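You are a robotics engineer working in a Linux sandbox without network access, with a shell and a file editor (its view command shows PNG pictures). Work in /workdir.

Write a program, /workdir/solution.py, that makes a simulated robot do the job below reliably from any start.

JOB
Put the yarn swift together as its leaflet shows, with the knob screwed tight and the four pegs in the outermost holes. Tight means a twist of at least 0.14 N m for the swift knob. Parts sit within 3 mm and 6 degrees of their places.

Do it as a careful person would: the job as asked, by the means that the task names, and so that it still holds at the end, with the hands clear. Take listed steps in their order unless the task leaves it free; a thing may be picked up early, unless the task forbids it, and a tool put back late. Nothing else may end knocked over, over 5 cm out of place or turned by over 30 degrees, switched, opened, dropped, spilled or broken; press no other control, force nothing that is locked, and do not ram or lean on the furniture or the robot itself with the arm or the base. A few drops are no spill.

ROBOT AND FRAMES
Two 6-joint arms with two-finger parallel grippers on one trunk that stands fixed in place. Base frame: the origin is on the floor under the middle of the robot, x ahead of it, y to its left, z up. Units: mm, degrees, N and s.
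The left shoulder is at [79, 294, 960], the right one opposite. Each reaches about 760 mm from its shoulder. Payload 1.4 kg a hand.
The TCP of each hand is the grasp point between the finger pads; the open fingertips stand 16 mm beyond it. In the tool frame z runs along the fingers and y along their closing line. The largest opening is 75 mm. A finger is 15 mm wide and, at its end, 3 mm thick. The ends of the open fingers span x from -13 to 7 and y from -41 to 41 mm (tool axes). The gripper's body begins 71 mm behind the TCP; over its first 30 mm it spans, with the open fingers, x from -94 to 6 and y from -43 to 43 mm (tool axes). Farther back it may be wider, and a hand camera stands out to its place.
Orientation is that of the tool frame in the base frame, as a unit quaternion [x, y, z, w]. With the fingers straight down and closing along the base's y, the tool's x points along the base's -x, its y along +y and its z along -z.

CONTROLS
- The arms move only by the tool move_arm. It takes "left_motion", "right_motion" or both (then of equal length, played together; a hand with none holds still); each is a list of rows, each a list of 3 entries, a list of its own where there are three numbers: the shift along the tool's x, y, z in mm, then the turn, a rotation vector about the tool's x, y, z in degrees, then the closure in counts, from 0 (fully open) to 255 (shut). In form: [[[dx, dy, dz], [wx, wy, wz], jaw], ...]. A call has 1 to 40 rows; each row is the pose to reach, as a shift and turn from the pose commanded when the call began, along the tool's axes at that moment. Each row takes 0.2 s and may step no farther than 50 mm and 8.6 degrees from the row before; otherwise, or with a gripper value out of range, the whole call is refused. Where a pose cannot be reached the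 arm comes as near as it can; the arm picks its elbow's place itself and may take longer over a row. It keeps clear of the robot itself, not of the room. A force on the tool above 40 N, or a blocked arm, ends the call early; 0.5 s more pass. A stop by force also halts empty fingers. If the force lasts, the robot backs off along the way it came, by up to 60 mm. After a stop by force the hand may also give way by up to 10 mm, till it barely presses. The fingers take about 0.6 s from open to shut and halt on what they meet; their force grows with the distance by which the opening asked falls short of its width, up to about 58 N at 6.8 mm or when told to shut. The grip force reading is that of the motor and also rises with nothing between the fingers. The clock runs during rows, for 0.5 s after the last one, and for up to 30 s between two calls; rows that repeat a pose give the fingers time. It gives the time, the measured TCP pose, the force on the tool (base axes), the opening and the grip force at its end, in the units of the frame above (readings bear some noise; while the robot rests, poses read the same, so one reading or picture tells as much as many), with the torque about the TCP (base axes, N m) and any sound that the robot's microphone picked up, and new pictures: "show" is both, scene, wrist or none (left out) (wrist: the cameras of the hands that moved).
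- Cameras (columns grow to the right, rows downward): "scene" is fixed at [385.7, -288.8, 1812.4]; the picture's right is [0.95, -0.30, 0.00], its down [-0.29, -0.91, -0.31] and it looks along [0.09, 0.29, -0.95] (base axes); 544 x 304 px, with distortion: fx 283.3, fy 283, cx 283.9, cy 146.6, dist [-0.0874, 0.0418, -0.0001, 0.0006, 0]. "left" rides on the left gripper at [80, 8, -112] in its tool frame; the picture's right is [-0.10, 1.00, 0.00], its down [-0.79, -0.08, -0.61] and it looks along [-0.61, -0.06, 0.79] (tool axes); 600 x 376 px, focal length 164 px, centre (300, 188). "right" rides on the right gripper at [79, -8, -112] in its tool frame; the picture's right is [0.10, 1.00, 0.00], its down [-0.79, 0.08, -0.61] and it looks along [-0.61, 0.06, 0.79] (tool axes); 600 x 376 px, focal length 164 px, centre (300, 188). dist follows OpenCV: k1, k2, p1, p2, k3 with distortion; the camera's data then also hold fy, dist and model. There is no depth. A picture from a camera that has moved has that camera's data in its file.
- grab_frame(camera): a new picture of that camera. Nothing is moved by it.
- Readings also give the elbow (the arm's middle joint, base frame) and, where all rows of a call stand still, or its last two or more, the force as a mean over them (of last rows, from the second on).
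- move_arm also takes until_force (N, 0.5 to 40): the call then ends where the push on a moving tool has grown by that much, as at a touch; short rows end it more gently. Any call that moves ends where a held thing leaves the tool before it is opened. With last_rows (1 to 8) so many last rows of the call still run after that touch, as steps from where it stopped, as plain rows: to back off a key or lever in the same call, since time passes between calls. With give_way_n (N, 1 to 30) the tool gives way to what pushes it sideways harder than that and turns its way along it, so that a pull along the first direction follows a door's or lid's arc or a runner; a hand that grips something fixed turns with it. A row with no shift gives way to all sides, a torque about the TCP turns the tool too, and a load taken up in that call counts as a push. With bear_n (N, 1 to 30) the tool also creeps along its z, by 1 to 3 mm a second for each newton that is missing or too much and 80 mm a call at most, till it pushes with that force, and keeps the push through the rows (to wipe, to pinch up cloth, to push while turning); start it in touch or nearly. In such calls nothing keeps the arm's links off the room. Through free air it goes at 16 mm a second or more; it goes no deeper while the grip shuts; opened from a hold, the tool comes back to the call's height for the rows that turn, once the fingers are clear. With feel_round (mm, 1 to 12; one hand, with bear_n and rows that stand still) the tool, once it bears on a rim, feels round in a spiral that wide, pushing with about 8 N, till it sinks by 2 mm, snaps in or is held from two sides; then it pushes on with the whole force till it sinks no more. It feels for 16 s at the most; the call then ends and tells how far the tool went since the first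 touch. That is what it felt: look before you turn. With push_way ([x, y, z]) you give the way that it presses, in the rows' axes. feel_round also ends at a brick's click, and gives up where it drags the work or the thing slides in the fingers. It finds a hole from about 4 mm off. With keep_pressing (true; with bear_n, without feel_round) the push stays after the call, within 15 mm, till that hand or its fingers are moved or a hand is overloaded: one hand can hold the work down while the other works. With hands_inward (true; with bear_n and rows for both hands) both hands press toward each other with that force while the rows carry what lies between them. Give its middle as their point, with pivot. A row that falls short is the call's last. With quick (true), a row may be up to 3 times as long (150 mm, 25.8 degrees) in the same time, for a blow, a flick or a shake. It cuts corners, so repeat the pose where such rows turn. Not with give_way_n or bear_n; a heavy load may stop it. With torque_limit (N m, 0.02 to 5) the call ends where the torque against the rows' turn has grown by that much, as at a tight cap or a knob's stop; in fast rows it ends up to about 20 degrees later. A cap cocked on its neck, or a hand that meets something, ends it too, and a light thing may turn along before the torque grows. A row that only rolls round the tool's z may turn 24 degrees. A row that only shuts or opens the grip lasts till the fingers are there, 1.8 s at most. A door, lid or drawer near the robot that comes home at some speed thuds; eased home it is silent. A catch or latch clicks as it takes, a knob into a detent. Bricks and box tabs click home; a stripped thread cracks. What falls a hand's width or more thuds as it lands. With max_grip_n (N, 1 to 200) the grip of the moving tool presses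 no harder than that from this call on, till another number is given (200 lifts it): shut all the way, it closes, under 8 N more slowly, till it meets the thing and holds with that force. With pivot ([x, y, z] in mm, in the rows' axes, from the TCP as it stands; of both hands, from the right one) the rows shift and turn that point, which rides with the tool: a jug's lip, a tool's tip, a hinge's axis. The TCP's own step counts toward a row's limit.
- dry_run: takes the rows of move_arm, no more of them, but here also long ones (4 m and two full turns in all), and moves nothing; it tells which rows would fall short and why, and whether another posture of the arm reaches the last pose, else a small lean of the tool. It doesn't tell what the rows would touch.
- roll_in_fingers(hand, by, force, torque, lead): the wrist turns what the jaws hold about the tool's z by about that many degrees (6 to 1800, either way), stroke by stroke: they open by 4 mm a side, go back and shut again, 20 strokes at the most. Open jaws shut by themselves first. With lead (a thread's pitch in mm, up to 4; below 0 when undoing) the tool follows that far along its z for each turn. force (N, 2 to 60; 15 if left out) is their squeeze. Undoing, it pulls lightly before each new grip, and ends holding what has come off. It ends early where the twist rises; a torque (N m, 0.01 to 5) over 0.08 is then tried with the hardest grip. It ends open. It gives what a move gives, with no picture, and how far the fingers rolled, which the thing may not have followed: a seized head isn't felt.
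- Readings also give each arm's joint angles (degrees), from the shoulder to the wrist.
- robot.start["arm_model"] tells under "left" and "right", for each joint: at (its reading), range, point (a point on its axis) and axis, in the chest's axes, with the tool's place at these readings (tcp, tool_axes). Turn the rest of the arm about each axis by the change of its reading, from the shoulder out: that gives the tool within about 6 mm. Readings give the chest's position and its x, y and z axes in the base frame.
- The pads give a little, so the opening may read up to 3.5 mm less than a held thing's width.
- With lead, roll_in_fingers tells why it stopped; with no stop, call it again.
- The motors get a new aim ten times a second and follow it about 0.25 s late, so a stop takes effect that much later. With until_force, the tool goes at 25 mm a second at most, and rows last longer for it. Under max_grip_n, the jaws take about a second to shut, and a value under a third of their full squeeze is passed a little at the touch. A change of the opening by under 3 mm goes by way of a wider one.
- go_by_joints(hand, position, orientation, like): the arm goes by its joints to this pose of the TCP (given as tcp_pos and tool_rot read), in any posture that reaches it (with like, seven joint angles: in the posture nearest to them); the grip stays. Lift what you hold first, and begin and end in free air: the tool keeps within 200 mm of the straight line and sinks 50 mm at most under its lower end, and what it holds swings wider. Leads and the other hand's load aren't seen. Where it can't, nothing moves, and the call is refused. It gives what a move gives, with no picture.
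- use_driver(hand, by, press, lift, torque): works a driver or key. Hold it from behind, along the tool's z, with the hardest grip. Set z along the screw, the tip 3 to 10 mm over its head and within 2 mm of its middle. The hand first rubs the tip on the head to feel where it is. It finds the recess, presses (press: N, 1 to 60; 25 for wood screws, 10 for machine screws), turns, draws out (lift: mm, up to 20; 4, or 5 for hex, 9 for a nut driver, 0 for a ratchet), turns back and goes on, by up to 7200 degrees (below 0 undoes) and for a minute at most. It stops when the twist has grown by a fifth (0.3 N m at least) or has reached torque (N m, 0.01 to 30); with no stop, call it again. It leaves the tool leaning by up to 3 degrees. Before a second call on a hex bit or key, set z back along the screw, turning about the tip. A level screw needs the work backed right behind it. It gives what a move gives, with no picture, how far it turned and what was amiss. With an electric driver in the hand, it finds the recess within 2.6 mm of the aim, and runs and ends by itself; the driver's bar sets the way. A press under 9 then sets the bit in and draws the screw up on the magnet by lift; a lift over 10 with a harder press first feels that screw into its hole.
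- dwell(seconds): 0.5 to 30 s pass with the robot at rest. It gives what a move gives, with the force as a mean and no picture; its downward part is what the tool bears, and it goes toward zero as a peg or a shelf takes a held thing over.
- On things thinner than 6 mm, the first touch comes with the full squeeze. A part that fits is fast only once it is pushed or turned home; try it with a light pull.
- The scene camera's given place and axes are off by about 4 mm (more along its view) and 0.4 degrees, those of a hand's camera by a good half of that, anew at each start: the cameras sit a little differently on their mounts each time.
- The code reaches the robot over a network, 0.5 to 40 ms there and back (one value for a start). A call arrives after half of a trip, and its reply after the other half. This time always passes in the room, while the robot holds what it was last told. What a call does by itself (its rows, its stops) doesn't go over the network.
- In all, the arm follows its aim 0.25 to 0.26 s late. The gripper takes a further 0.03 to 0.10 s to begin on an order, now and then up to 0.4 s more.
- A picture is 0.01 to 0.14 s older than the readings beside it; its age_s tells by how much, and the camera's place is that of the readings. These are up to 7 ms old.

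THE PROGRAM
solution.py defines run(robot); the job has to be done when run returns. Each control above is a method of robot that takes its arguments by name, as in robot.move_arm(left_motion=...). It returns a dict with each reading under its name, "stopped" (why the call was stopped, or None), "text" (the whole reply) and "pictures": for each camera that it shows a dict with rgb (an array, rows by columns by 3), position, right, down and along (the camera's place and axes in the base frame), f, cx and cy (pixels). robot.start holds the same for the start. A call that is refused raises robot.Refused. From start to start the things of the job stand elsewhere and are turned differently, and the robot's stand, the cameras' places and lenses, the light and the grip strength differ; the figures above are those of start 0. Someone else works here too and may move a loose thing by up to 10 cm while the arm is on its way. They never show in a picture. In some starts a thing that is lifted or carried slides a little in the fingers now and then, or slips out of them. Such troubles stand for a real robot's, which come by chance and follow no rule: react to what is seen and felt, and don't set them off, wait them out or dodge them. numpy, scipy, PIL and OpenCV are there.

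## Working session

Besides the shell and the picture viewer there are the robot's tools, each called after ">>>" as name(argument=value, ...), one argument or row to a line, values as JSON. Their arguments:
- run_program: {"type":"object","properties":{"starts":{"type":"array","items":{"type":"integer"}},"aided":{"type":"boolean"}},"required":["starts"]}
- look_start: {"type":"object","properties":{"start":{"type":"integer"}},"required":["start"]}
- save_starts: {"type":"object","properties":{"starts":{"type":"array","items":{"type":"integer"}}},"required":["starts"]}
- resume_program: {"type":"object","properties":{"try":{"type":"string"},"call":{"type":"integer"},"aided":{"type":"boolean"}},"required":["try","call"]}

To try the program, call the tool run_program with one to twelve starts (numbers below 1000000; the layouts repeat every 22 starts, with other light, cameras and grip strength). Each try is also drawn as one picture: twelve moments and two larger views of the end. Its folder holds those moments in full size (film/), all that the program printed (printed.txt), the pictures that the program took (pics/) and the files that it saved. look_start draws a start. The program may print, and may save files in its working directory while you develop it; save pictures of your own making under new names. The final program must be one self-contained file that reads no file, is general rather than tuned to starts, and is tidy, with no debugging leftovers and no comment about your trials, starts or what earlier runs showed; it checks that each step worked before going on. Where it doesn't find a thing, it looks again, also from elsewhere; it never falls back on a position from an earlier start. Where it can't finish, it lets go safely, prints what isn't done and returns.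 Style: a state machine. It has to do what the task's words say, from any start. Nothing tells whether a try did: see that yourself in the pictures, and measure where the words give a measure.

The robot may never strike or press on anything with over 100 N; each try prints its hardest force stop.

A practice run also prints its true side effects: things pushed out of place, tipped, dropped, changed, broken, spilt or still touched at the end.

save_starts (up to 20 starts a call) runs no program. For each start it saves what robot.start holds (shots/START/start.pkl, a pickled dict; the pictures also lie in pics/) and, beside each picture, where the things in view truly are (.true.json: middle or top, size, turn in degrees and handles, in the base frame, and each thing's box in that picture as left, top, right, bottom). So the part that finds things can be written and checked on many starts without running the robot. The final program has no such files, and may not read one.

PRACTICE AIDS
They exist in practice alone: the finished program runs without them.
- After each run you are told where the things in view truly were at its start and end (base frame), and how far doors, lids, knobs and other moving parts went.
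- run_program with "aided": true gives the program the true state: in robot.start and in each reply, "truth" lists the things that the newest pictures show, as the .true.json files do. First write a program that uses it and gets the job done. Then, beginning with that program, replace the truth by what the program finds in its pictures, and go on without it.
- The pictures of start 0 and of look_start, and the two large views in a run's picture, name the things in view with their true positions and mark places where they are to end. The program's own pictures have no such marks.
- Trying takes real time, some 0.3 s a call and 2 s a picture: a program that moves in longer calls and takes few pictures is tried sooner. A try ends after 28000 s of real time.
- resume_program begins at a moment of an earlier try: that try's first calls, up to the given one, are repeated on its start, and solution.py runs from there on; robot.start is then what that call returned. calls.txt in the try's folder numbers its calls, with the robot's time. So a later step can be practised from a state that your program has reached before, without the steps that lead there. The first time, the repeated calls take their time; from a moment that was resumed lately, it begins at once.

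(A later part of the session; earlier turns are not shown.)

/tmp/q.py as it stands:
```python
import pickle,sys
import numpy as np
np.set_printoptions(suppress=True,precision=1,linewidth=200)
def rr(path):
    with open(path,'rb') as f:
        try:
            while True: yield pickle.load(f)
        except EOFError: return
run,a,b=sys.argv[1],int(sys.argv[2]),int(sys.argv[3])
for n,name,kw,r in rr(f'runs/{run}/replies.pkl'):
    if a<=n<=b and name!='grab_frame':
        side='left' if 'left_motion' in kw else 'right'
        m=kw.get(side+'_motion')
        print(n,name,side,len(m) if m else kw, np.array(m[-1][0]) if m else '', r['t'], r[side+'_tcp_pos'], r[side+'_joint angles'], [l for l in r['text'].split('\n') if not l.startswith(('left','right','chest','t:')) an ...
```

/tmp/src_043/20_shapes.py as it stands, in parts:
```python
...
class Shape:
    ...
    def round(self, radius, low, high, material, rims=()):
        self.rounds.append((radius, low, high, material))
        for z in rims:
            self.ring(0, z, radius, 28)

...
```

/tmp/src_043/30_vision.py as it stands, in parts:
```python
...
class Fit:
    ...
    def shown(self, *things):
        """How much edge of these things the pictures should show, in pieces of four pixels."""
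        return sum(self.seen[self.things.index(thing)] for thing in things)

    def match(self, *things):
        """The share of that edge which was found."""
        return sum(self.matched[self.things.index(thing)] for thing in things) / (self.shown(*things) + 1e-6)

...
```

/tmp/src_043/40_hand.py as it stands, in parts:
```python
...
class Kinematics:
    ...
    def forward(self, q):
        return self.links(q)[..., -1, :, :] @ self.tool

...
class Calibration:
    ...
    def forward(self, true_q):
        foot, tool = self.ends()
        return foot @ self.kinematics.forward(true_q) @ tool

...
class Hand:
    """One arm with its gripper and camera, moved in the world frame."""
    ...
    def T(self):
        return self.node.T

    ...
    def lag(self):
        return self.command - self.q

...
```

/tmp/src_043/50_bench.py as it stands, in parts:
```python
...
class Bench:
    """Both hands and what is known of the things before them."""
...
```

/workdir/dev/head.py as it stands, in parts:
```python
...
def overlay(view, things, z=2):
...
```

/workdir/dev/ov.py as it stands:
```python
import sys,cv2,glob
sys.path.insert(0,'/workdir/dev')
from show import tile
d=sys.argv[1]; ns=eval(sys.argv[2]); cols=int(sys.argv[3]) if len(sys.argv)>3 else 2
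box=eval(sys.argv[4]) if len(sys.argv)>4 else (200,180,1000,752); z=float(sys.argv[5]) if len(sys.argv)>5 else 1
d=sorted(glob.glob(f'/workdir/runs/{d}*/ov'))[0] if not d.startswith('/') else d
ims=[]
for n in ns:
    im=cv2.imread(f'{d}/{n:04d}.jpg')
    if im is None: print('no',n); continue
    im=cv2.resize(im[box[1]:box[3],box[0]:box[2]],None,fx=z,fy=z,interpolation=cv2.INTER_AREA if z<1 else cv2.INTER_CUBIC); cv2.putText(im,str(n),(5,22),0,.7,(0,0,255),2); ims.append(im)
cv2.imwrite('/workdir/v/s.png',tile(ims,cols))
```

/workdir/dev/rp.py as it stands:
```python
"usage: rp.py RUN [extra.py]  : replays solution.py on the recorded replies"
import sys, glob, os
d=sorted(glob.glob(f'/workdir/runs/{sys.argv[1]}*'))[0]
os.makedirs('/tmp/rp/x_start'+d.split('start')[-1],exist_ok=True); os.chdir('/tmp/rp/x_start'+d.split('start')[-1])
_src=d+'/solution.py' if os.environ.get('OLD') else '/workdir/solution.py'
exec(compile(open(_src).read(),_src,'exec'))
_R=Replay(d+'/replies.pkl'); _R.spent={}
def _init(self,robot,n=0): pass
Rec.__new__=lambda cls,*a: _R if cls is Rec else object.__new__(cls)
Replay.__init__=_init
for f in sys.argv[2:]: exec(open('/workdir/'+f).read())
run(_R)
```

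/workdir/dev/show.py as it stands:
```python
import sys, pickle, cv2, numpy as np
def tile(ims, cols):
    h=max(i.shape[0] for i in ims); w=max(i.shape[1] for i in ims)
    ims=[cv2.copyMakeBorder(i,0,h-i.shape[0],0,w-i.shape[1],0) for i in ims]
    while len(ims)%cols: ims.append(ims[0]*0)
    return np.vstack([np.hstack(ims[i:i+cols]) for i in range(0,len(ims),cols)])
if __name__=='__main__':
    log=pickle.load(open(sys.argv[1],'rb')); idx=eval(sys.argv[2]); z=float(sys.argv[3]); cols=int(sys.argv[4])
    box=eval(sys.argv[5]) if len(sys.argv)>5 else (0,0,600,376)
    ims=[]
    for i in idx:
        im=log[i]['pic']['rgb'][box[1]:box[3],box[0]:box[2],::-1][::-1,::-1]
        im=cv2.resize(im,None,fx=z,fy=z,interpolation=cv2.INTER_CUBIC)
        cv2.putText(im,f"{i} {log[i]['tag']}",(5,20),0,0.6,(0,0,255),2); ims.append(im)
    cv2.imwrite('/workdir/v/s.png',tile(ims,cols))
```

```bash
cd /workdir; f(){ echo "--- $1"; awk -v a=$2 -v b=$3 '{n=($1=="=="||$1=="!!")?$2:$1} n+0>=a && n+0<=b' runs/$1/log.txt | cut -c1-190; }; f 044_start6 158 178; f 044_start7 12 66; f 044_start13 140 175; f 044_start18 178 196
```

```text
--- 044_start6
 159 r sink      0.89 [462. -38. 827.] F[1. 1. 3.] w26.9 washer 0.79/16 [465.5 -36.1 814.5] y29.1 t0.2 miss[-0.2 -0.1  0.1][-0.1  0.7 -0.5]
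== 161 t271.7 verify washer
 162 r verify    0.93 [462. -37. 855.] F[ 1. -0. -2.] w39.8 washer 0.94/27 [465.3 -36.4 814.4] y28.9 t0.4
== 162 t271.7 fetch knob
 162   planned knob r c 0.5 off  -3 z19 pitch 24 roll  0 seat 6
 164 r pick      0.78 [ 561. -392.  818.] F[-1.  1.  1.] w45.6 knob 0.00/29 [ 563.5 -392.4  759. ] y0.0 t0.0
 165 r pick      0.80 [ 561. -392.  817.] F[-1.  1.  1.] w45.6 knob 0.15/30 [ 553.3 -441.8  759. ] y0.0 t0.0
!! 165 knob/fetch: the knob is not where it was ['pick', 'sight']
== 165 t277.9 recover knob
 167 r overlook  0.91 [ 409. -315.  970.] F[ 1.  0. -1.] w74.8
 169 r overlook  0.93 [ 428. -214.  946.] F[3. 0. 0.] w74.8
 171 r overlook  0.93 [ 408. -314.  969.] F[-4.  1. -2.] w74.8
 173 r overlook  0.94 [ 428. -215.  947.] F[3. 1. 1.] w74.8
 174   find knob True [ 573. -300.  749.] y-0 t0
== 174 t289.3 fetch knob
 174   planned knob r c 0.5 off  -3 z19 pitch 24 roll  0 seat 5
 176 r pick      0.93 [ 568. -299.  815.] F[-6.  1. -1.] w45.6 knob 0.91/30 [ 573.1 -300.   759. ] y0.0 t0.0
 178 r pick      0.82 [ 571. -301.  795.] F[ 0. -0.  1.] w45.6 knob 0.95/31 [ 573.1 -300.1  759. ] y0.0 t0.0
--- 044_start7
  13 r overlook  0.88 [ 436. -174.  945.] F[ 1.  1. -0.] w74.9
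  13   find lower True [592.  54. 749.] y-90 t0
  13   find upper True [653.  -7. 749.] y-90 t0
  13   find rack True [477. 279. 749.] y-90 t0
  13   find base True [ 466. -370.  749.] y67 t0
  13   find foot True [477.  24. 749.] y-45 t0
  13   find spacer True [ 577. -411.  741.] y-0 t0
  13   find knob True [ 562. -296.  749.] y0 t0
  13   find washer True [ 375. -299.  748.] y0 t35
== 13 t28.8 fetch foot
  13   planned foot r c 1.0 off -37 z19 pitch 20 roll  0 seat 0
  15 r pick      0.76 [ 449. -402.  817.] F[-1.  1.  1.] w52.1 foot 0.51/96 [ 466.5 -372.5  759. ] y69.2 t0.0
  17 r pick      0.72 [ 453. -406.  793.] F[-2.  1.  0.] w52.1 foot 0.48/95 [ 466.2 -372.7  759. ] y69.1 t0.0
  19 r pick      0.66 [ 454. -407.  768.] F[1. 1. 1.] w52.1 foot 0.35/80 [ 466.3 -372.8  759. ] y69.1 t0.0
  20 r pick      0.67 [ 454. -407.  768.] F[1. 1. 1.] w52.1 foot 0.35/79 [ 466.3 -372.9  759. ] y69.1 t0.0
!! 20 foot/fetch: the foot is not where it was ['pick', 'sight']
== 20 t49.2 recover foot
  24 r overlook  0.81 [ 416. -273.  969.] F[ 1. -0. -1.] w74.9
  26 r overlook  0.85 [ 436. -174.  947.] F[4. 1. 2.] w74.9
  28 r overlook  0.88 [ 416. -271.  968.] F[-2.  0. -1.] w74.9
  30 r overlook  0.88 [ 435. -174.  947.] F[3. 0. 1.] w74.9
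  31   find foot True [ 465. -370.  749.] y67 t0
== 31 t66.4 fetch foot
  31   planned foot r c 1.0 off -37 z19 pitch 20 roll  0 seat 0
  33 r pick      0.70 [ 448. -404.  813.] F[-1.  1.  0.] w52.1 foot 0.42/95 [ 465.8 -370.   759. ] y67.5 t0.0
  35 r pick      0.70 [ 454. -405.  794.] F[-2. -1.  2.] w52.1 foot 0.45/94 [ 466.3 -372.7  759. ] y69.4 t0.0
  37 r pick      0.67 [ 455. -405.  768.] F[-2.  1.  0.] w52.1 foot 0.39/81 [ 466.1 -373.   759. ] y69.3 t0.0
  39 r pick      0.70 [ 454. -407.  768.] F[0. 0. 0.] w52.1 foot 0.42/79 [ 466.  -373.2  759. ] y69.4 t0.0
  41 r pick      0.74 [ 453. -407.  768.] F[2. 0. 1.] w35.3 foot 0.48/62 [ 465.5 -373.   759. ] y69.6 t0.0
== 41 t80.2 insert foot
!! 43 foot/insert: the right arm stopped: stopped in row 8 (right hand): the held thing left the tool; the commanded pose is now the measured one ['thread', 'approach', 'travel']
== 43 t83.9 recover foot
  48 r overlook  0.79 [ 417. -273.  973.] F[-1. -0. -1.] w74.9
  50 r overlook  0.84 [ 437. -173.  947.] F[4. 1. 1.] w74.9
  52 r overlook  0.88 [ 416. -273.  968.] F[-4. -1. -1.] w74.9
  54 r overlook  0.90 [ 435. -173.  946.] F[4. 1. 0.] w74.9
  55   find foot True [ 468. -376.  748.] y68 t4
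== 55 t100.8 fetch foot
  55   planned foot r c 1.1 off -37 z19 pitch 20 roll  0 seat 0
  57 r pick      0.86 [ 454. -410.  811.] F[-0.  0.  1.] w52.1 foot 0.78/96 [ 467.1 -376.6  758.8] y68.5 t4.3
  59 r pick      0.78 [ 451. -410.  790.] F[-0.  0.  1.] w52.1 foot 0.65/94 [ 467.  -376.7  758.7] y68.5 t4.2
  61 r pick      0.74 [ 452. -412.  766.] F[1. 0. 1.] w52.1 foot 0.56/83 [ 466.8 -376.9  758.6] y68.5 t4.3
  63 r pick      0.86 [ 452. -412.  765.] F[ 1. -0.  2.] w35.3 foot 0.78/58 [ 466.2 -376.5  758.6] y68.1 t4.2
== 63 t113.8 insert foot
  66 r hover     0.90 [449.  -0. 865.] F[-1.  1.  0.] w35.3 foot 0.78/51 [476.1  26.9 853.4] y45.0 t1.0 miss[-1.  -0.   0.3][-1.9  1.5 94.4]
--- 044_start13
 140 l hover     0.84 [430.  30. 845.] F[-0.  1. -1.] w29.8 upper 0.72/53 [468.7  19.9 832.7] y-14.5 t0.4 miss[-0.9  0.4  0.3][-2.5 -2.6 32.6]
 143 l sink      0.86 [431.  28. 835.] F[ 1. -0.  1.] w29.8 upper 0.73/57 [470.3  18.1 823.2] y-14.8 t0.3 miss[-0.5  0.3  0.1][-1.  -0.7 23. ]
 145 l hover     0.87 [431.  28. 833.] F[-1.  1. -0.] w29.8 upper 0.77/57 [469.9  17.6 821.4] y-14.9 t0.5 miss[-0.3  0.1 -0. ][-0.4 -0.9 21.3]
 147 l hover     0.87 [431.  27. 830.] F[-2.  2.  1.] w29.8 upper 0.71/59 [470.   17.1 818.1] y-14.9 t0.4 miss[-0.5  0.3 -0. ][ 0.1 -0.7 17.9]
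 149 l sink      0.87 [432.  26. 820.] F[-2.  1.  5.] w29.8 upper 0.72/62 [471.2  16.4 809.4] y-14.8 t1.1 miss[ 0.2  0.2 -0.4][0.5 0.7 9.2]
 150   wiggle [-0.3  1.   9.4] F[ 2.9 -1.8 -0.1]
 152 l sink      0.88 [432.  27. 820.] F[-2.  2.  6.] w29.6 upper 0.79/63 [471.4  16.8 809.3] y-14.4 t1.8 miss[0.9 0.4 0. ][-0.   0.8  9.1]
 153   wiggle [-8.3  2.9  1. ] F[ 2.1 -1.9 -1. ]
 155 l sink      0.86 [425.  31. 813.] F[-3.  2.  4.] w29.6 upper 0.76/63 [463.9  21.3 800.3] y-14.8 t0.5 miss[-1.3  0.5  0.6][1.  0.3 0.1]
== 157 t271.0 verify upper
 158 l verify    0.87 [433.  26. 851.] F[-1. -1. -2.] w41.6 upper 0.71/71 [464.   21.9 803.7] y-14.5 t1.5
!! 158 upper/verify: the upper does not sit right []
== 158 t271.0 recover upper
== 158 t271.0 fetch upper
 158   planned upper l c 0.9 off -37 z19 pitch 20 roll  0 seat 0
 160 l pick      0.91 [427.  33. 858.] F[-2.  2. -0.] w45.8 upper 0.69/90 [464.   22.  803.6] y-14.5 t1.4
 162 l pick      0.92 [428.  32. 837.] F[ 3. -2.  2.] w45.8 upper 0.71/83 [464.   22.1 803.4] y-14.5 t1.3
 164 l pick      0.87 [427.  32. 814.] F[-1.  1.  0.] w45.8 upper 0.70/75 [463.9  22.  803.2] y-14.5 t1.3
 166 l pick      0.87 [427.  32. 814.] F[-0. -0.  2.] w29.6 upper 0.66/65 [464.1  22.3 803.2] y-14.5 t1.3
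== 166 t282.1 insert upper
 168 l hover     0.90 [426.  32. 831.] F[-0.  0. -4.] w29.6 upper 0.65/66 [462.5  23.1 819.3] y-14.4 t0.6 miss[-0.6  0.1  0.3][-0.2  0.1 19. ]
 170 l sink      0.87 [426.  32. 814.] F[0. 1. 2.] w29.6 upper 0.64/64 [463.   22.3 802.9] y-14.4 t1.5 miss[ 0.2 -0.3  0.2][0.5 0.6 2.6]
 171   wiggle [ 0.5 -0.   2.5] F[ 2.9 -2.2  1.1]
 173 l sink      0.87 [426.  32. 814.] F[ 2. -2.  2.] w29.6 upper 0.64/64 [463.3  22.7 802.6] y-14.5 t1.2 miss[-0.1 -0.   0.2][0.1 0.8 2.3]
== 175 t299.8 verify upper
--- 044_start18
 179 r pick      0.84 [ 480. -330.  805.] F[-4. -0.  2.] w43.4 washer 0.45/29 [ 481.4 -328.2  751.6] y0.4 t28.2
 181 r pick      0.75 [ 479. -329.  781.] F[0. 0. 2.] w43.4 washer 0.42/32 [ 481.5 -328.5  751.5] y0.4 t27.9
 183 r pick      0.73 [ 479. -331.  765.] F[ 1. -0.  0.] w43.4 washer 0.30/35 [ 481.5 -328.5  751.5] y0.4 t27.8
 184 r pick      0.75 [ 480. -331.  765.] F[ 1. -0.  0.] w43.4 washer 0.35/35 [ 481.4 -328.6  751.5] y0.3 t27.7
!! 184 washer/fetch: the washer is not where it was ['pick', 'sight']
== 184 t301.4 recover washer
 188 r overlook  0.93 [ 413. -237.  970.] F[ 0.  0. -2.] w74.9
 190 r overlook  0.96 [ 432. -136.  946.] F[3. 1. 2.] w74.9
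 192 r overlook  0.93 [ 413. -235.  968.] F[-0.  0. -0.] w74.9
 194 r overlook  0.95 [ 432. -137.  946.] F[3. 0. 1.] w74.9
 195   find washer True [ 481. -325.  748.] y0 t31
== 195 t318.8 fetch washer
 195   planned washer r c 0.6 off  -3 z19 pitch 30 roll  0 seat 9
```

```bash
cd /workdir; python dev/ov.py 044_start13 "[155,158,164,173]" 2 "(150,200,1050,752)" 0.9; python /tmp/q.py 044_start7 40 44 | cut -c1-330; python /tmp/q.py 044_start18 20 24 | cut -c1-330; awk '{n=($1=="=="||$1=="!!")?$2:$1} n+0>=13 && n+0<=40' runs/044_start18/log.txt | cut -c1-150
```

```text
40 move_arm right 6 [-0.  0.  0.] 80.2 [452.1, -407.4, 767.7] [-16.6, 41.2, 0.0, 97.8, 39.7, 72.1, -90.7] [] {'stopped': None}
42 move_arm right 4 [-12.  -10.1 -37.4] 81.8 [453.7, -407.9, 793.9] [-16.6, 38.0, 0.0, 96.4, 43.6, 72.2, -90.6] [] {'stopped': None}
43 move_arm right 29 [-400.2  118.5   59.2] 83.9 [455.8, -407.2, 886.9] [-16.4, 29.7, 0.0, 87.0, 60.2, 72.2, -90.6] ['stopped in row 8 (right hand): the held thing left the tool; the commanded pose is now the measured one'] {'stopped': 'stopped in row 8 (right hand): the held thing left the tool; the commanded pose is now the me
44 move_arm right 4 [0. 0. 0.] 85.5 [455.6, -407.0, 886.2] [-16.4, 29.7, 0.0, 87.2, 60.0, 72.2, -90.6] [] {'stopped': None}
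20 move_arm right 6 [0. 0. 0.] 51.7 [410.6, -160.9, 770.6] [28.0, 30.2, 0.0, 120.0, 10.7, 114.8, 44.6] [] {'stopped': None}
22 move_arm right 4 [-26.6   5.  -32. ] 53.4 [412.4, -162.0, 796.4] [27.7, 26.1, 0.0, 118.7, 15.6, 114.8, 44.4] [] {'stopped': None}
23 move_arm right 28 [ 11.3 208.8 -84. ] 56.0 [417.6, -156.0, 893.6] [28.0, 15.8, 0.0, 107.9, 35.4, 114.2, 42.8] ['stopped in row 10 (right hand): the held thing left the tool; the commanded pose is now the measured one'] {'stopped': 'stopped in row 10 (right hand): the held thing left the tool; the commanded pose is now the mea
24 move_arm right 4 [ 0.  0. -0.] 57.5 [417.6, -156.0, 893.4] [28.0, 15.9, 0.0, 107.9, 35.4, 114.2, 42.9] [] {'stopped': None}
  13 r overlook  0.90 [ 429. -139.  944.] F[3. 1. 1.] w74.9
  13   find lower True [589. 107. 749.] y-90 t0
  13   find upper True [650.  48. 749.] y-90 t0
  13   find rack True [472. 332. 749.] y-90 t0
  13   find base True [474.  76. 749.] y-45 t0
  13   find foot True [ 451. -181.  749.] y-28 t0
  13   find spacer True [476. -56. 749.] y0 t0
  13   find knob True [ 602. -170.  749.] y-0 t0
  13   find washer True [ 481. -325.  747.] y0 t29
== 13 t24.6 fetch foot
  13   planned foot r c 1.1 off -38 z19 pitch 30 roll  0 seat 0
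  15 r pick      0.89 [ 419. -163.  815.] F[1. 0. 1.] w52.0 foot 0.92/96 [ 450.5 -181.3  759. ] y-27.9 t0.0
  17 r pick      0.90 [ 416. -163.  792.] F[-0. -0.  2.] w52.0 foot 0.92/88 [ 450.5 -181.3  759. ] y-27.9 t0.0
  19 r pick      0.87 [ 416. -163.  768.] F[-0.  0.  1.] w52.0 foot 0.87/78 [ 450.6 -181.3  759. ] y-28.0 t0.0
  21 r pick      0.87 [ 416. -163.  767.] F[-1.  0.  2.] w35.6 foot 0.83/62 [ 450.9 -181.5  759. ] y-28.0 t0.0
== 21 t51.7 insert foot
!! 23 foot/insert: the right arm stopped: stopped in row 10 (right hand): the held thing left the tool; the commanded pose is now the measured one ['t
== 23 t56.0 recover foot
  28 r overlook  0.82 [ 413. -234.  969.] F[-3.  1. -2.] w74.6
  30 r overlook  0.74 [ 432. -138.  947.] F[4. 1. 1.] w74.6
  32 r overlook  0.91 [ 413. -233.  970.] F[-4. -0. -2.] w74.6
  34 r overlook  0.90 [ 433. -137.  946.] F[3. 1. 1.] w74.6
  35   find foot True [ 435. -166.  749.] y-30 t0
== 35 t72.7 fetch foot
  35   planned foot r c 1.1 off -38 z19 pitch 30 roll  0 seat 0
  37 r pick      0.89 [ 401. -147.  814.] F[ 0. -1.  1.] w51.7 foot 0.91/94 [ 434.9 -165.7  759. ] y-30.1 t0.0
  39 r pick      0.89 [ 402. -146.  793.] F[0. 1. 1.] w51.7 foot 0.90/89 [ 434.9 -165.7  759. ] y-30.1 t0.0
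```

View /workdir/v/s.png

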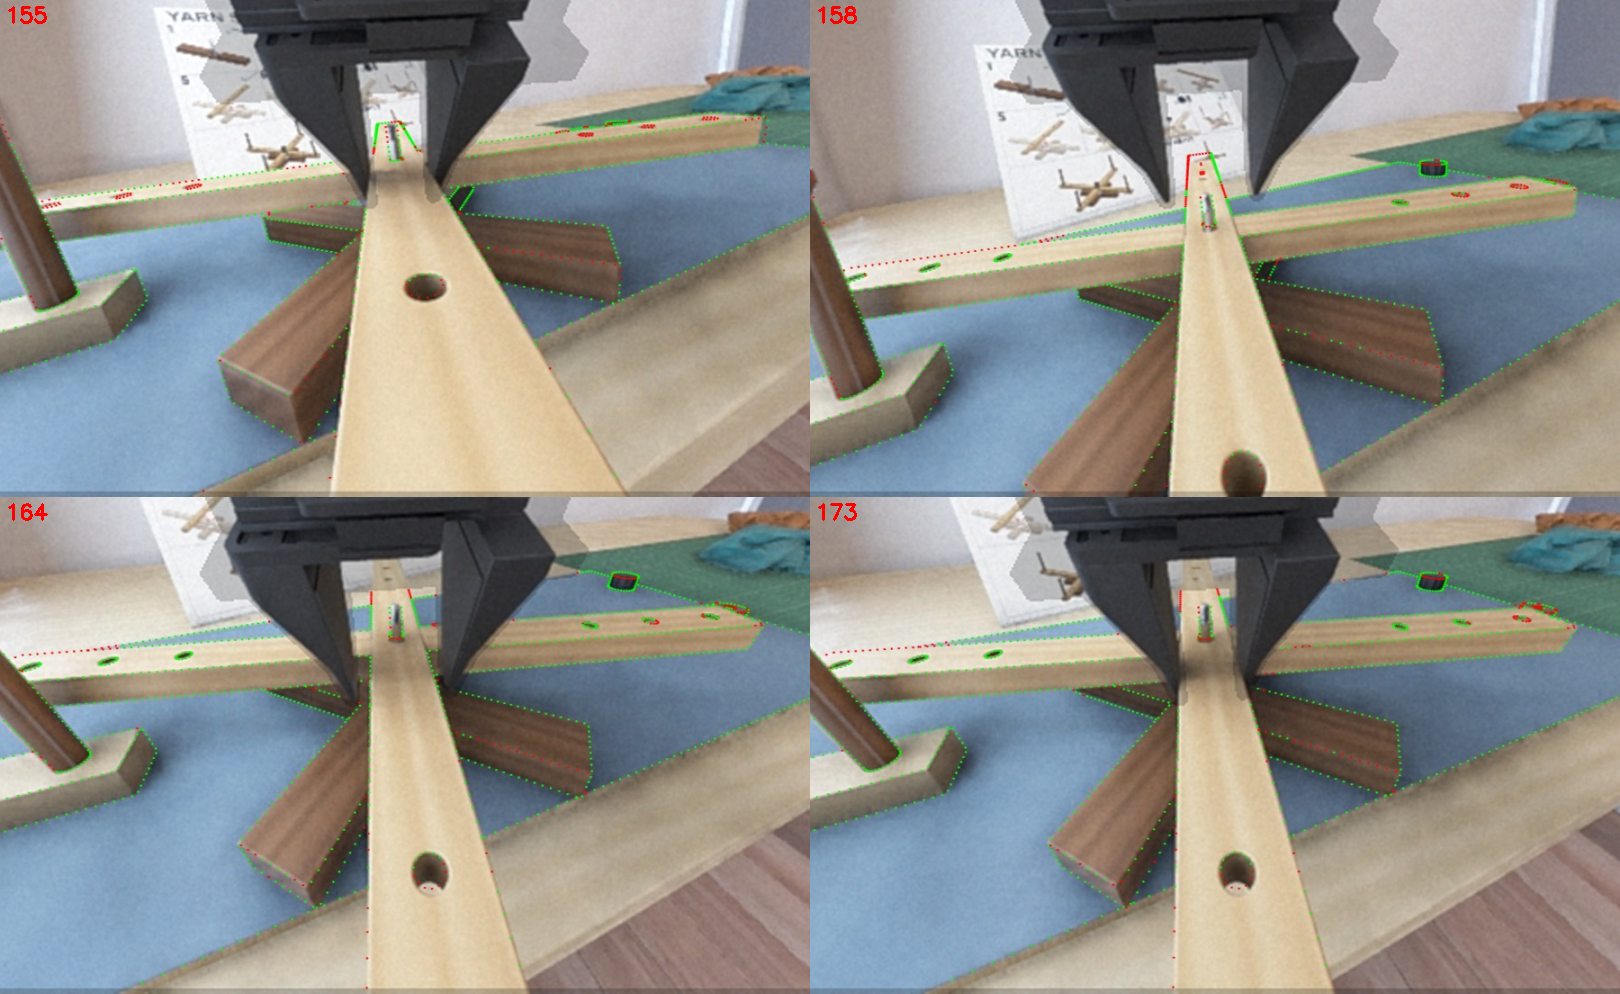

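```bash
cd /workdir; cat > dev/xfail.py <<'E'
_m = Bench.match
def _match(self, hand, view, *sought):
    f = _m(self, hand, view, *sought)
    if self.robot.n in WATCH:
        print(self.robot.n, [s.kind for s in sought], {t.kind: (round(f.match(t), 2), round(f.shown(t))) for t in f.things if f.shown(t) > 3})
        for node in f.nodes: node.fix = f.roots[f.nodes.index(node)] @ f.x.reshape(-1, 6)[f.nodes.index(node)]
        os.makedirs('/tmp/rp/ov', exist_ok=True); cv2.imwrite(f'/tmp/rp/ov/{self.robot.n:04d}.jpg', overlay(view, f.things)[::-1, ::-1])
        for node in f.nodes: node.fix = np.zeros(6)
    if self.robot.n > max(WATCH): raise SystemExit
    return f
Bench.match = _match
WATCH = eval(os.environ['WATCH'])
E
WATCH="[99,101]" OLD=1 python dev/rp.py 044_start5 dev/xfail.py; python dev/ov.py /tmp/rp/ov "[99,101]" 1 "(0,100,1200,752)" 0.9
```

```text
99 [] {'board': (np.float64(0.45), 31), 'upper': (np.float64(0.87), 95), 'base': (np.float64(0.57), 27), 'knob': (np.float64(0.48), 19)}
99 ['base'] {'board': (np.float64(0.42), 34), 'upper': (np.float64(0.84), 97), 'base': (np.float64(0.61), 27), 'knob': (np.float64(0.64), 20)}
99 [] {'board': (np.float64(0.45), 31), 'upper': (np.float64(0.85), 94), 'base': (np.float64(0.65), 27), 'knob': (np.float64(0.54), 19)}
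101 [] {'board': (np.float64(0.29), 17), 'upper': (np.float64(0.89), 80), 'base': (np.float64(0.34), 23), 'knob': (np.float64(0.62), 14)}
101 ['base'] {'board': (np.float64(0.31), 16), 'upper': (np.float64(0.86), 80), 'base': (np.float64(0.37), 21), 'knob': (np.float64(0.69), 14)}
101 [] {'board': (np.float64(0.33), 15), 'upper': (np.float64(0.89), 78), 'base': (np.float64(0.42), 21), 'knob': (np.float64(0.41), 14)}
```

View /workdir/v/s.png

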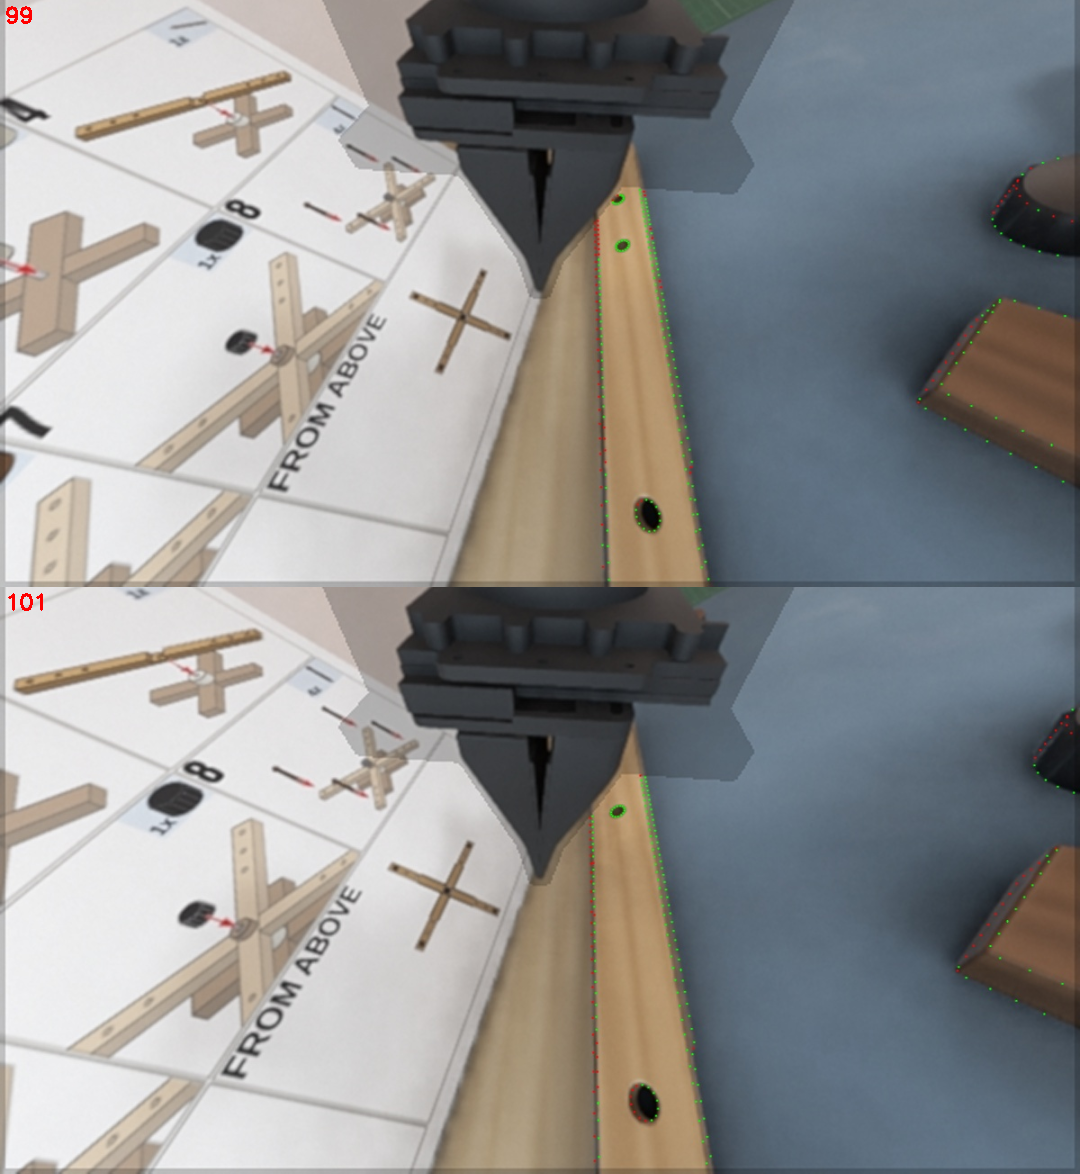

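```bash
cd /workdir; for r in runs/04[34]*; do echo -n "${r#runs/}: "; grep -E " depth |verify +[0-9].*peg" $r/log.txt | head -16 | sed -E 's/.* verify .*peg [0-9.]+\/[0-9]+ \[ *[-0-9.]+ +[-0-9.]+ +([0-9.]+) *\] y[-0-9.]+ t([0-9.]+).*/V\1 |/; s/.* t([0-9.]+) miss.*\[ *[-0-9.]+ +[-0-9.]+ +([-0-9.]+) *\]$/\2(\1)/' | tr '\n' ' '; echo; done
```

```text
043_start17: 8.2(0.4) 0.6(0.8) V854.7 | 6.8(0.9) -1.(0.3) V855.8 | 7.1(0.2) 3.1(0.1) V855.9 | 6.2(0.1) 1.4(0.2) V856. | 
043_start21: 8.3(0.2) -1.2(0.1) V854.7 | 8.2(0.2) 1.4(0.2) V856.1 | 10.6(0.3) -0.4(0.3) V853.5 | 3.1(0.0) 2.6(0.1) V858.1 | 
043_start3: 9.8(0.1) 0.1(0.1) V855.3 | 8.6(0.3) 3.2(0.3) V859.9 | 10.(0.2) 0.2(0.1) V855.7 | 9.6(0.5) 1.3(0.5) V857.8 | 
043_start4: 10.1(0.1) -0.2(0.2) V855.2 | 7.1(0.5) 0.5(0.2) V856. | 10.8(0.4) 0.6(0.1) V855.9 | 8.1(0.3) 2.7(0.2) V859.2 | 
044_start10: 9.4(0.1) 0.1(0.5) V855.3 | 9.4(0.5) -0.4(0.2) V855.5 | 6.5(0.7) -0.1(0.1) V854.5 | 5.8(0.2) 1.8(0.2) V858.9 | 
044_start11: 8.6(0.2) 0.5(0.1) V855.5 | 9.(0.2) -0.4(0.2) V854.2 | 9.1(0.5) 0.3(0.4) V854.7 | 10.3(0.2) 6.7(0.1) 9.7(0.6) 0.2(0.2) V855.7 | 
044_start12: 6.9(0.1) -1.4(0.1) V854.5 | 6.3(0.7) 0.3(0.3) V856.5 | 10.9(0.3) 0.4(0.0) V856.1 | 7.1(0.0) 3.5(0.0) V859.2 | 
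044_start13: 8.3(0.2) 0.6(0.1) V856.6 | 9.7(0.7) -0.4(0.3) V854. | 8.2(0.2) -0.3(0.2) V854.4 | 10.2(0.1) 1.2(0.1) V857.4 | 
044_start14: 10.4(0.2) -0.2(0.4) V854.2 | 14.1(2.2) 14.(1.3) 14.1(1.4) 7.6(0.4) -0.1(0.3) V856.4 | 7.6(0.5) -0.8(0.1) V855.6 | 2.8(0.3) -0.2(0.2) V854.5 | 
044_start15: 7.8(0.3) 0.2(0.2) V855. | 14.6(1.7) 7.9(0.4) -0.8(0.2) V855.4 | 10.5(0.4) -0.9(0.1) V855.8 | 6.3(0.1) -0.1(0.6) V853.1 | 
044_start16: 8.(0.8) -1.1(0.4) V855.8 | 11.8(0.1) 10.5(0.3) 1.8(0.5) V854. | 11.2(0.9) 1.8(0.3) V855.8 | 5.(0.1) 2.2(0.1) V858.2 | 
044_start18: 9.7(0.2) 2.2(0.8) V856.1 | 18.1(0.4) 17.9(0.5) 17.9(0.6) 17.1(0.5) 17.4(0.5) 16.9(0.6) 17.7(0.6) 16.3(0.5) 16.3(0.6) 16.8(0.6) 16.7(0.6) 16.6(0.6) 16.4(0.6) 
044_start5: 
044_start6: 6.6(0.4) 0.6(0.3) V856.2 | 9.7(0.1) 0.1(0.3) V852.9 | 7.9(0.7) -0.4(0.4) V853.7 | 2.4(0.1) 1.7(0.1) V853.9 | 
044_start7: 15.(0.7) 15.(1.6) 14.8(1.7) 15.(1.3) 14.8(1.4) 14.8(1.4) 9.2(0.2) -1.4(0.3) V854.1 | 8.1(0.5) 0.4(0.2) V856.4 | 15.3(1.0) 15.3(0.8) 15.2(0.7) 15.2(0.8) 
044_start8: 7.6(0.2) 1.2(0.2) V855.8 | 9.2(0.3) -0.8(0.3) V855. | 12.8(0.3) 6.4(0.3) 1.1(0.1) V856.5 | 7.5(1.3) 1.(0.3) V855.1 | 
```

```bash
cd /workdir; dev/lg 044_start7 | tail -12 | cut -c1-200; awk '/insert peg1/,/verify peg1/' runs/044_start7/log.txt | cut -c1-190;  awk '/insert peg3/,/verify peg3/' runs/044_start7/log.txt | cut -c1-190
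```

```text
226 t371.5 fetch knob: (rc0.5off-3z19pitch24roll0sea) pick4 >234 hover2 height3
249 t407.7 screw_down tightening: 13 strokes
352 t648.1 fetch peg1: (lc0.2off0z90pitch35roll0seat) pick5 >362 hover5 depth3 hover5 depth3 hover5 depth2
418 t730.8 fetch peg2: (lc0.3off0z90pitch35roll0seat) pick5 >428 hover5 depth2
448 t769.7 fetch peg3: (lc0.5off1z90pitch40roll0seat) pick5 >459 hover2 depth3 hover4 depth4
492 t835.2 fetch peg4: (lc2.6off-1z89pitch60roll0sea) pick5 >503 hover5 depth2
522 t880.5 inspect inspection: turn_arms8
!! 551 inspection/inspect: the arms do not lie over the feet [] 
551 t936.6 recover inspection: 
551 t936.6 inspect inspection: turn_arms4
571 t971.9 withdraw inspection: 
END [] {'foot': 2, 'inspection': 1} real 1668 cpu 94 
== 362 t662.1 insert peg1
 365 l hover     0.89 [532. 214. 921.] F[-3.  0. -0.] w13.6 peg 0.96/35 [531.2 215.4 894. ] y-138.7 t0.7 miss[-0.8  0.2 -0.5][ 3.5 -2.2 37.2]
 367 l hover     0.88 [535. 216. 911.] F[ 0. -1.  1.] w13.6 peg 0.93/35 [535.2 217.  883.9] y-138.5 t0.6 miss[ 0.4  0.2 -0.3][ 0.8  2.3 27.1]
 369 l hover     0.89 [535. 216. 905.] F[-1. -1.  1.] w13.6 peg 0.98/35 [534.5 216.5 878.3] y-138.6 t0.2 miss[ 0.  -0.1 -0.4][ 1.9  1.5 21.5]
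 371 l hover     0.88 [535. 217. 903.] F[ 1. -1. -0.] w13.6 peg 0.95/35 [535.3 217.6 876.5] y-138.4 t0.3 miss[ 0.2 -0.1 -0.2][ 0.8  2.2 19.6]
 373 l hover     0.88 [536. 218. 903.] F[ 4. -1. -0.] w13.6 peg 0.93/34 [535.5 219.1 876.6] y-138.3 t0.3 miss[ 0.2 -0.1 -0.1][-0.9  1.9 19.8]
 377 l depth     0.88 [537. 218. 896.] F[0. 2. 0.] w13.6 lower 0.98/149 [471.5  29.  800.5] y-108.1 t0.7 miss[ 0.6  0.8 -0.5][-0.5  4.4 15. ]
 379 l depth     0.88 [537. 217. 893.] F[-0.  1. -1.] w13.6 lower 0.99/146 [471.8  29.  800.5] y-107.9 t1.6 miss[ 0.2  1.4 -0.7][ 1.2  4.  15. ]
 381 l depth     0.88 [534. 218. 892.] F[-2.  1.  0.] w13.6 lower 0.98/146 [472.1  29.2 800.5] y-107.5 t1.7 miss[ 0.2  1.5 -0.6][ 1.2  2.  14.8]
 383 l hover     0.89 [534. 216. 902.] F[-0.  1. -2.] w13.6 peg 0.98/35 [533.6 217.  875.6] y-138.3 t0.2 miss[-0.2 -0.2 -0.4][ 1.8  1.2 18.8]
 385 l hover     0.88 [534. 217. 907.] F[ 1.  0. -1.] w13.6 peg 0.95/34 [533.2 218.2 880.6] y-138.1 t0.1 miss[-0.1 -0.2 -0.4][ 1.1  0.7 23.7]
 387 l hover     0.88 [535. 217. 909.] F[ 4. -1. -0.] w13.6 peg 0.93/35 [535.  218.2 881.9] y-138.0 t0.5 miss[ 0.5 -0.1 -0.3][ 0.8  3.3 25.1]
 389 l hover     0.87 [536. 219. 908.] F[ 1. -1.  1.] w13.6 peg 0.95/35 [536.4 219.4 881.2] y-137.5 t0.9 miss[0.8 0.3 0.3][-1.5  4.5 24.4]
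 391 l hover     0.87 [536. 218. 908.] F[ 0. -0.  1.] w13.6 peg 0.98/35 [535.5 218.9 880.8] y-137.7 t0.6 miss[0.6 0.1 0.2][-0.7  3.5 23.9]
 395 l depth     0.88 [536. 217. 894.] F[-0. -1.  0.] w13.6 lower 0.97/146 [471.6  29.2 800.5] y-107.7 t1.3 miss[ 0.3  1.6 -0.6][ 0.8  4.5 15. ]
 397 l depth     0.88 [536. 218. 893.] F[2. 0. 1.] w13.6 lower 0.99/146 [471.8  29.5 800.5] y-107.5 t1.4 miss[ 0.3  1.3 -0.8][ 1.   4.4 14.8]
 399 l depth     0.88 [534. 218. 893.] F[ 1.  2. -1.] w13.6 lower 0.99/147 [472.   29.2 800.5] y-107.1 t1.4 miss[ 0.3  1.3 -0.9][ 0.7  3.4 14.8]
 401 l hover     0.88 [534. 218. 902.] F[-1. -0. -2.] w13.6 peg 0.95/34 [533.9 218.7 875.7] y-138.0 t0.3 miss[-0.1 -0.3 -0.7][ 0.4  2.8 19. ]
 403 l hover     0.87 [533. 217. 910.] F[3. 0. 0.] w13.6 peg 0.98/35 [533.1 217.8 883.7] y-137.6 t0.4 miss[ 0.5 -0.2 -0.3][ 1.4  3.2 26.8]
 405 l hover     0.88 [534. 218. 910.] F[ 1. -0.  2.] w13.6 peg 0.95/34 [534.1 218.6 883. ] y-137.4 t0.6 miss[ 0.6  0.1 -0.2][-0.   4.1 26.1]
 407 l hover     0.87 [534. 218. 907.] F[-0.  1.  2.] w13.6 peg 0.98/35 [533.8 218.6 880.6] y-137.2 t0.8 miss[0.8 0.  0. ][ 0.1  4.1 23.6]
 409 l hover     0.88 [532. 218. 905.] F[ 0. -1.  0.] w13.6 peg 1.00/35 [531.4 218.8 877.7] y-137.2 t0.3 miss[0.2 0.  0. ][ 0.5  1.2 20.7]
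 413 l depth     0.88 [533. 217. 893.] F[0. 0. 0.] w13.6 lower 0.99/144 [471.7  28.9 800.5] y-107.8 t0.2 miss[ 0.1 -0.2  0. ][1.3 0.4 9.2]
 415 l depth     0.87 [535. 217. 883.] F[1. 0. 1.] w13.6 lower 0.98/136 [471.2  29.  800.5] y-108.5 t0.3 miss[-0.3 -0.3  0.7][ 1.4 -0.6 -1.4]
== 417 t730.8 verify peg1
== 459 t784.2 insert peg3
 463 l hover     0.97 [ 411. -166.  923.] F[ 2. -3.  0.] w13.6 peg 1.00/39 [ 409.8 -163.2  894.6] y176.7 t0.7 miss[-0.6  0.7 -0.3][ 0.3  0.4 37.9]
 465 l hover     0.95 [ 409. -164.  910.] F[ 3. -4. -0.] w13.6 peg 1.00/38 [ 408.5 -162.2  881.9] y176.7 t0.2 miss[-0.3  0.3 -0.3][ 0.  -0.8 25.1]
 468 l depth     0.96 [ 409. -166.  897.] F[-3.  5. -0.] w13.6 lower 0.89/86 [471.2  28.1 800.5] y-108.4 t1.0 miss[ 0.4 -1.4  0.1][ 3.   2.1 15.3]
 470 l depth     0.97 [ 409. -166.  897.] F[-2.  2.  0.] w13.6 lower 0.89/87 [471.5  28.3 800.5] y-108.6 t0.8 miss[ 0.1 -1.2 -0.3][ 2.8  2.  15.3]
 472 l depth     0.97 [ 406. -165.  898.] F[-2.  4. -1.] w13.6 lower 0.91/86 [471.9  28.3 800.5] y-109.1 t0.7 miss[ 0.4 -1.1 -0.1][ 3.  -0.  15.2]
 474 l hover     0.96 [ 404. -163.  901.] F[-0.  1. -2.] w13.6 peg 0.99/38 [ 403.3 -160.6  872.3] y175.8 t0.2 miss[-0.2  0.2 -0.2][ 1.  -3.4 15.5]
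 476 l hover     0.97 [ 405. -163.  911.] F[-2.  1. -2.] w13.6 peg 1.00/40 [ 404.4 -161.4  882.3] y175.8 t0.2 miss[-0.2 -0.1 -0.4][ 2.  -2.5 25.4]
 478 l hover     0.97 [ 407. -163.  908.] F[ 1. -2.  2.] w13.6 peg 1.00/40 [ 406.1 -161.7  879.6] y176.0 t0.5 miss[ 0.2 -0.2 -0.1][ 1.8 -0.  22.4]
 480 l hover     0.97 [ 408. -161.  907.] F[-2.  1.  0.] w13.6 peg 1.00/40 [ 407.7 -159.7  878.5] y176.2 t0.4 miss[ 0.2 -0.   0.1][-0.7  1.1 21.3]
 483 l depth     0.96 [ 407. -163.  897.] F[-2.  3. -1.] w13.6 lower 0.89/86 [471.7  28.2 800.5] y-109.2 t0.8 miss[ 0.1 -1.1 -0.1][ 0.8  1.7 15.2]
 485 l depth     0.96 [ 407. -164.  897.] F[-2.  3. -1.] w13.6 lower 0.88/84 [471.7  28.4 800.5] y-109.2 t0.9 miss[ 0.2 -1.3 -0.5][ 1.6  1.6 15.2]
 487 l depth     0.96 [ 405. -162.  897.] F[-1.  4.  1.] w13.6 lower 0.90/87 [472.   28.5 800.5] y-109.3 t0.2 miss[ 0.4  0.1 -0.5][ 0.4 -0.6 11.3]
 489 l depth     0.96 [ 405. -163.  887.] F[-1.  1.  1.] w13.6 lower 0.92/90 [472.   28.2 800.5] y-109.4 t0.3 miss[ 0.2  0.3 -0.1][ 0.6 -0.2  1.1]
== 491 t835.2 verify peg3
```

```bash
cd /workdir; cat > dev/xlag.py <<'E'
_f = Hand.follow
ROWS = []
def _follow(self, path, *a, **k):
    q0, lag0, T0 = self.true_q, self.lag, self.T
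    fr = sys._getframe(1)
    while fr.f_code.co_name in ('follow', 'trace', 'line', 'grip', 'rise'): fr = fr.f_back
    _f(self, path, *a, **k)
    ROWS.append((self.robot.n, self.side, fr.f_code.co_name, q0, lag0, path, self.true_q, self.lag, self.load.kind if self.load else None))
    if WATCH[0] <= self.robot.n <= WATCH[1]:
        print(self.robot.n, fr.f_code.co_name[:6].ljust(6), 'step', (path[-1] - q0).round(2), 'err', (self.true_q - path[-1]).round(2), 'lag', self.lag.round(2), 'mm', (self.T[:3, 3] - self.calibration.forward(path[-1])[:3, 3]).round(1))
    if self.robot.n > WATCH[1]: raise SystemExit
Hand.follow = _follow
WATCH = eval(os.environ['WATCH'])
draw_fit = lambda f: None
E
WATCH="[353,415]" OLD=1 python dev/rp.py 044_start7 dev/xlag.py
```

```text
!! 20 foot/fetch: the foot is not where it was ['pick', 'sight']
!! 43 foot/insert: the right arm stopped: stopped in row 8 (right hand): the held thing left the tool; the commanded pose is now the measured one ['thread', 'approach', 'travel']replay ends at 186 move_arm
```

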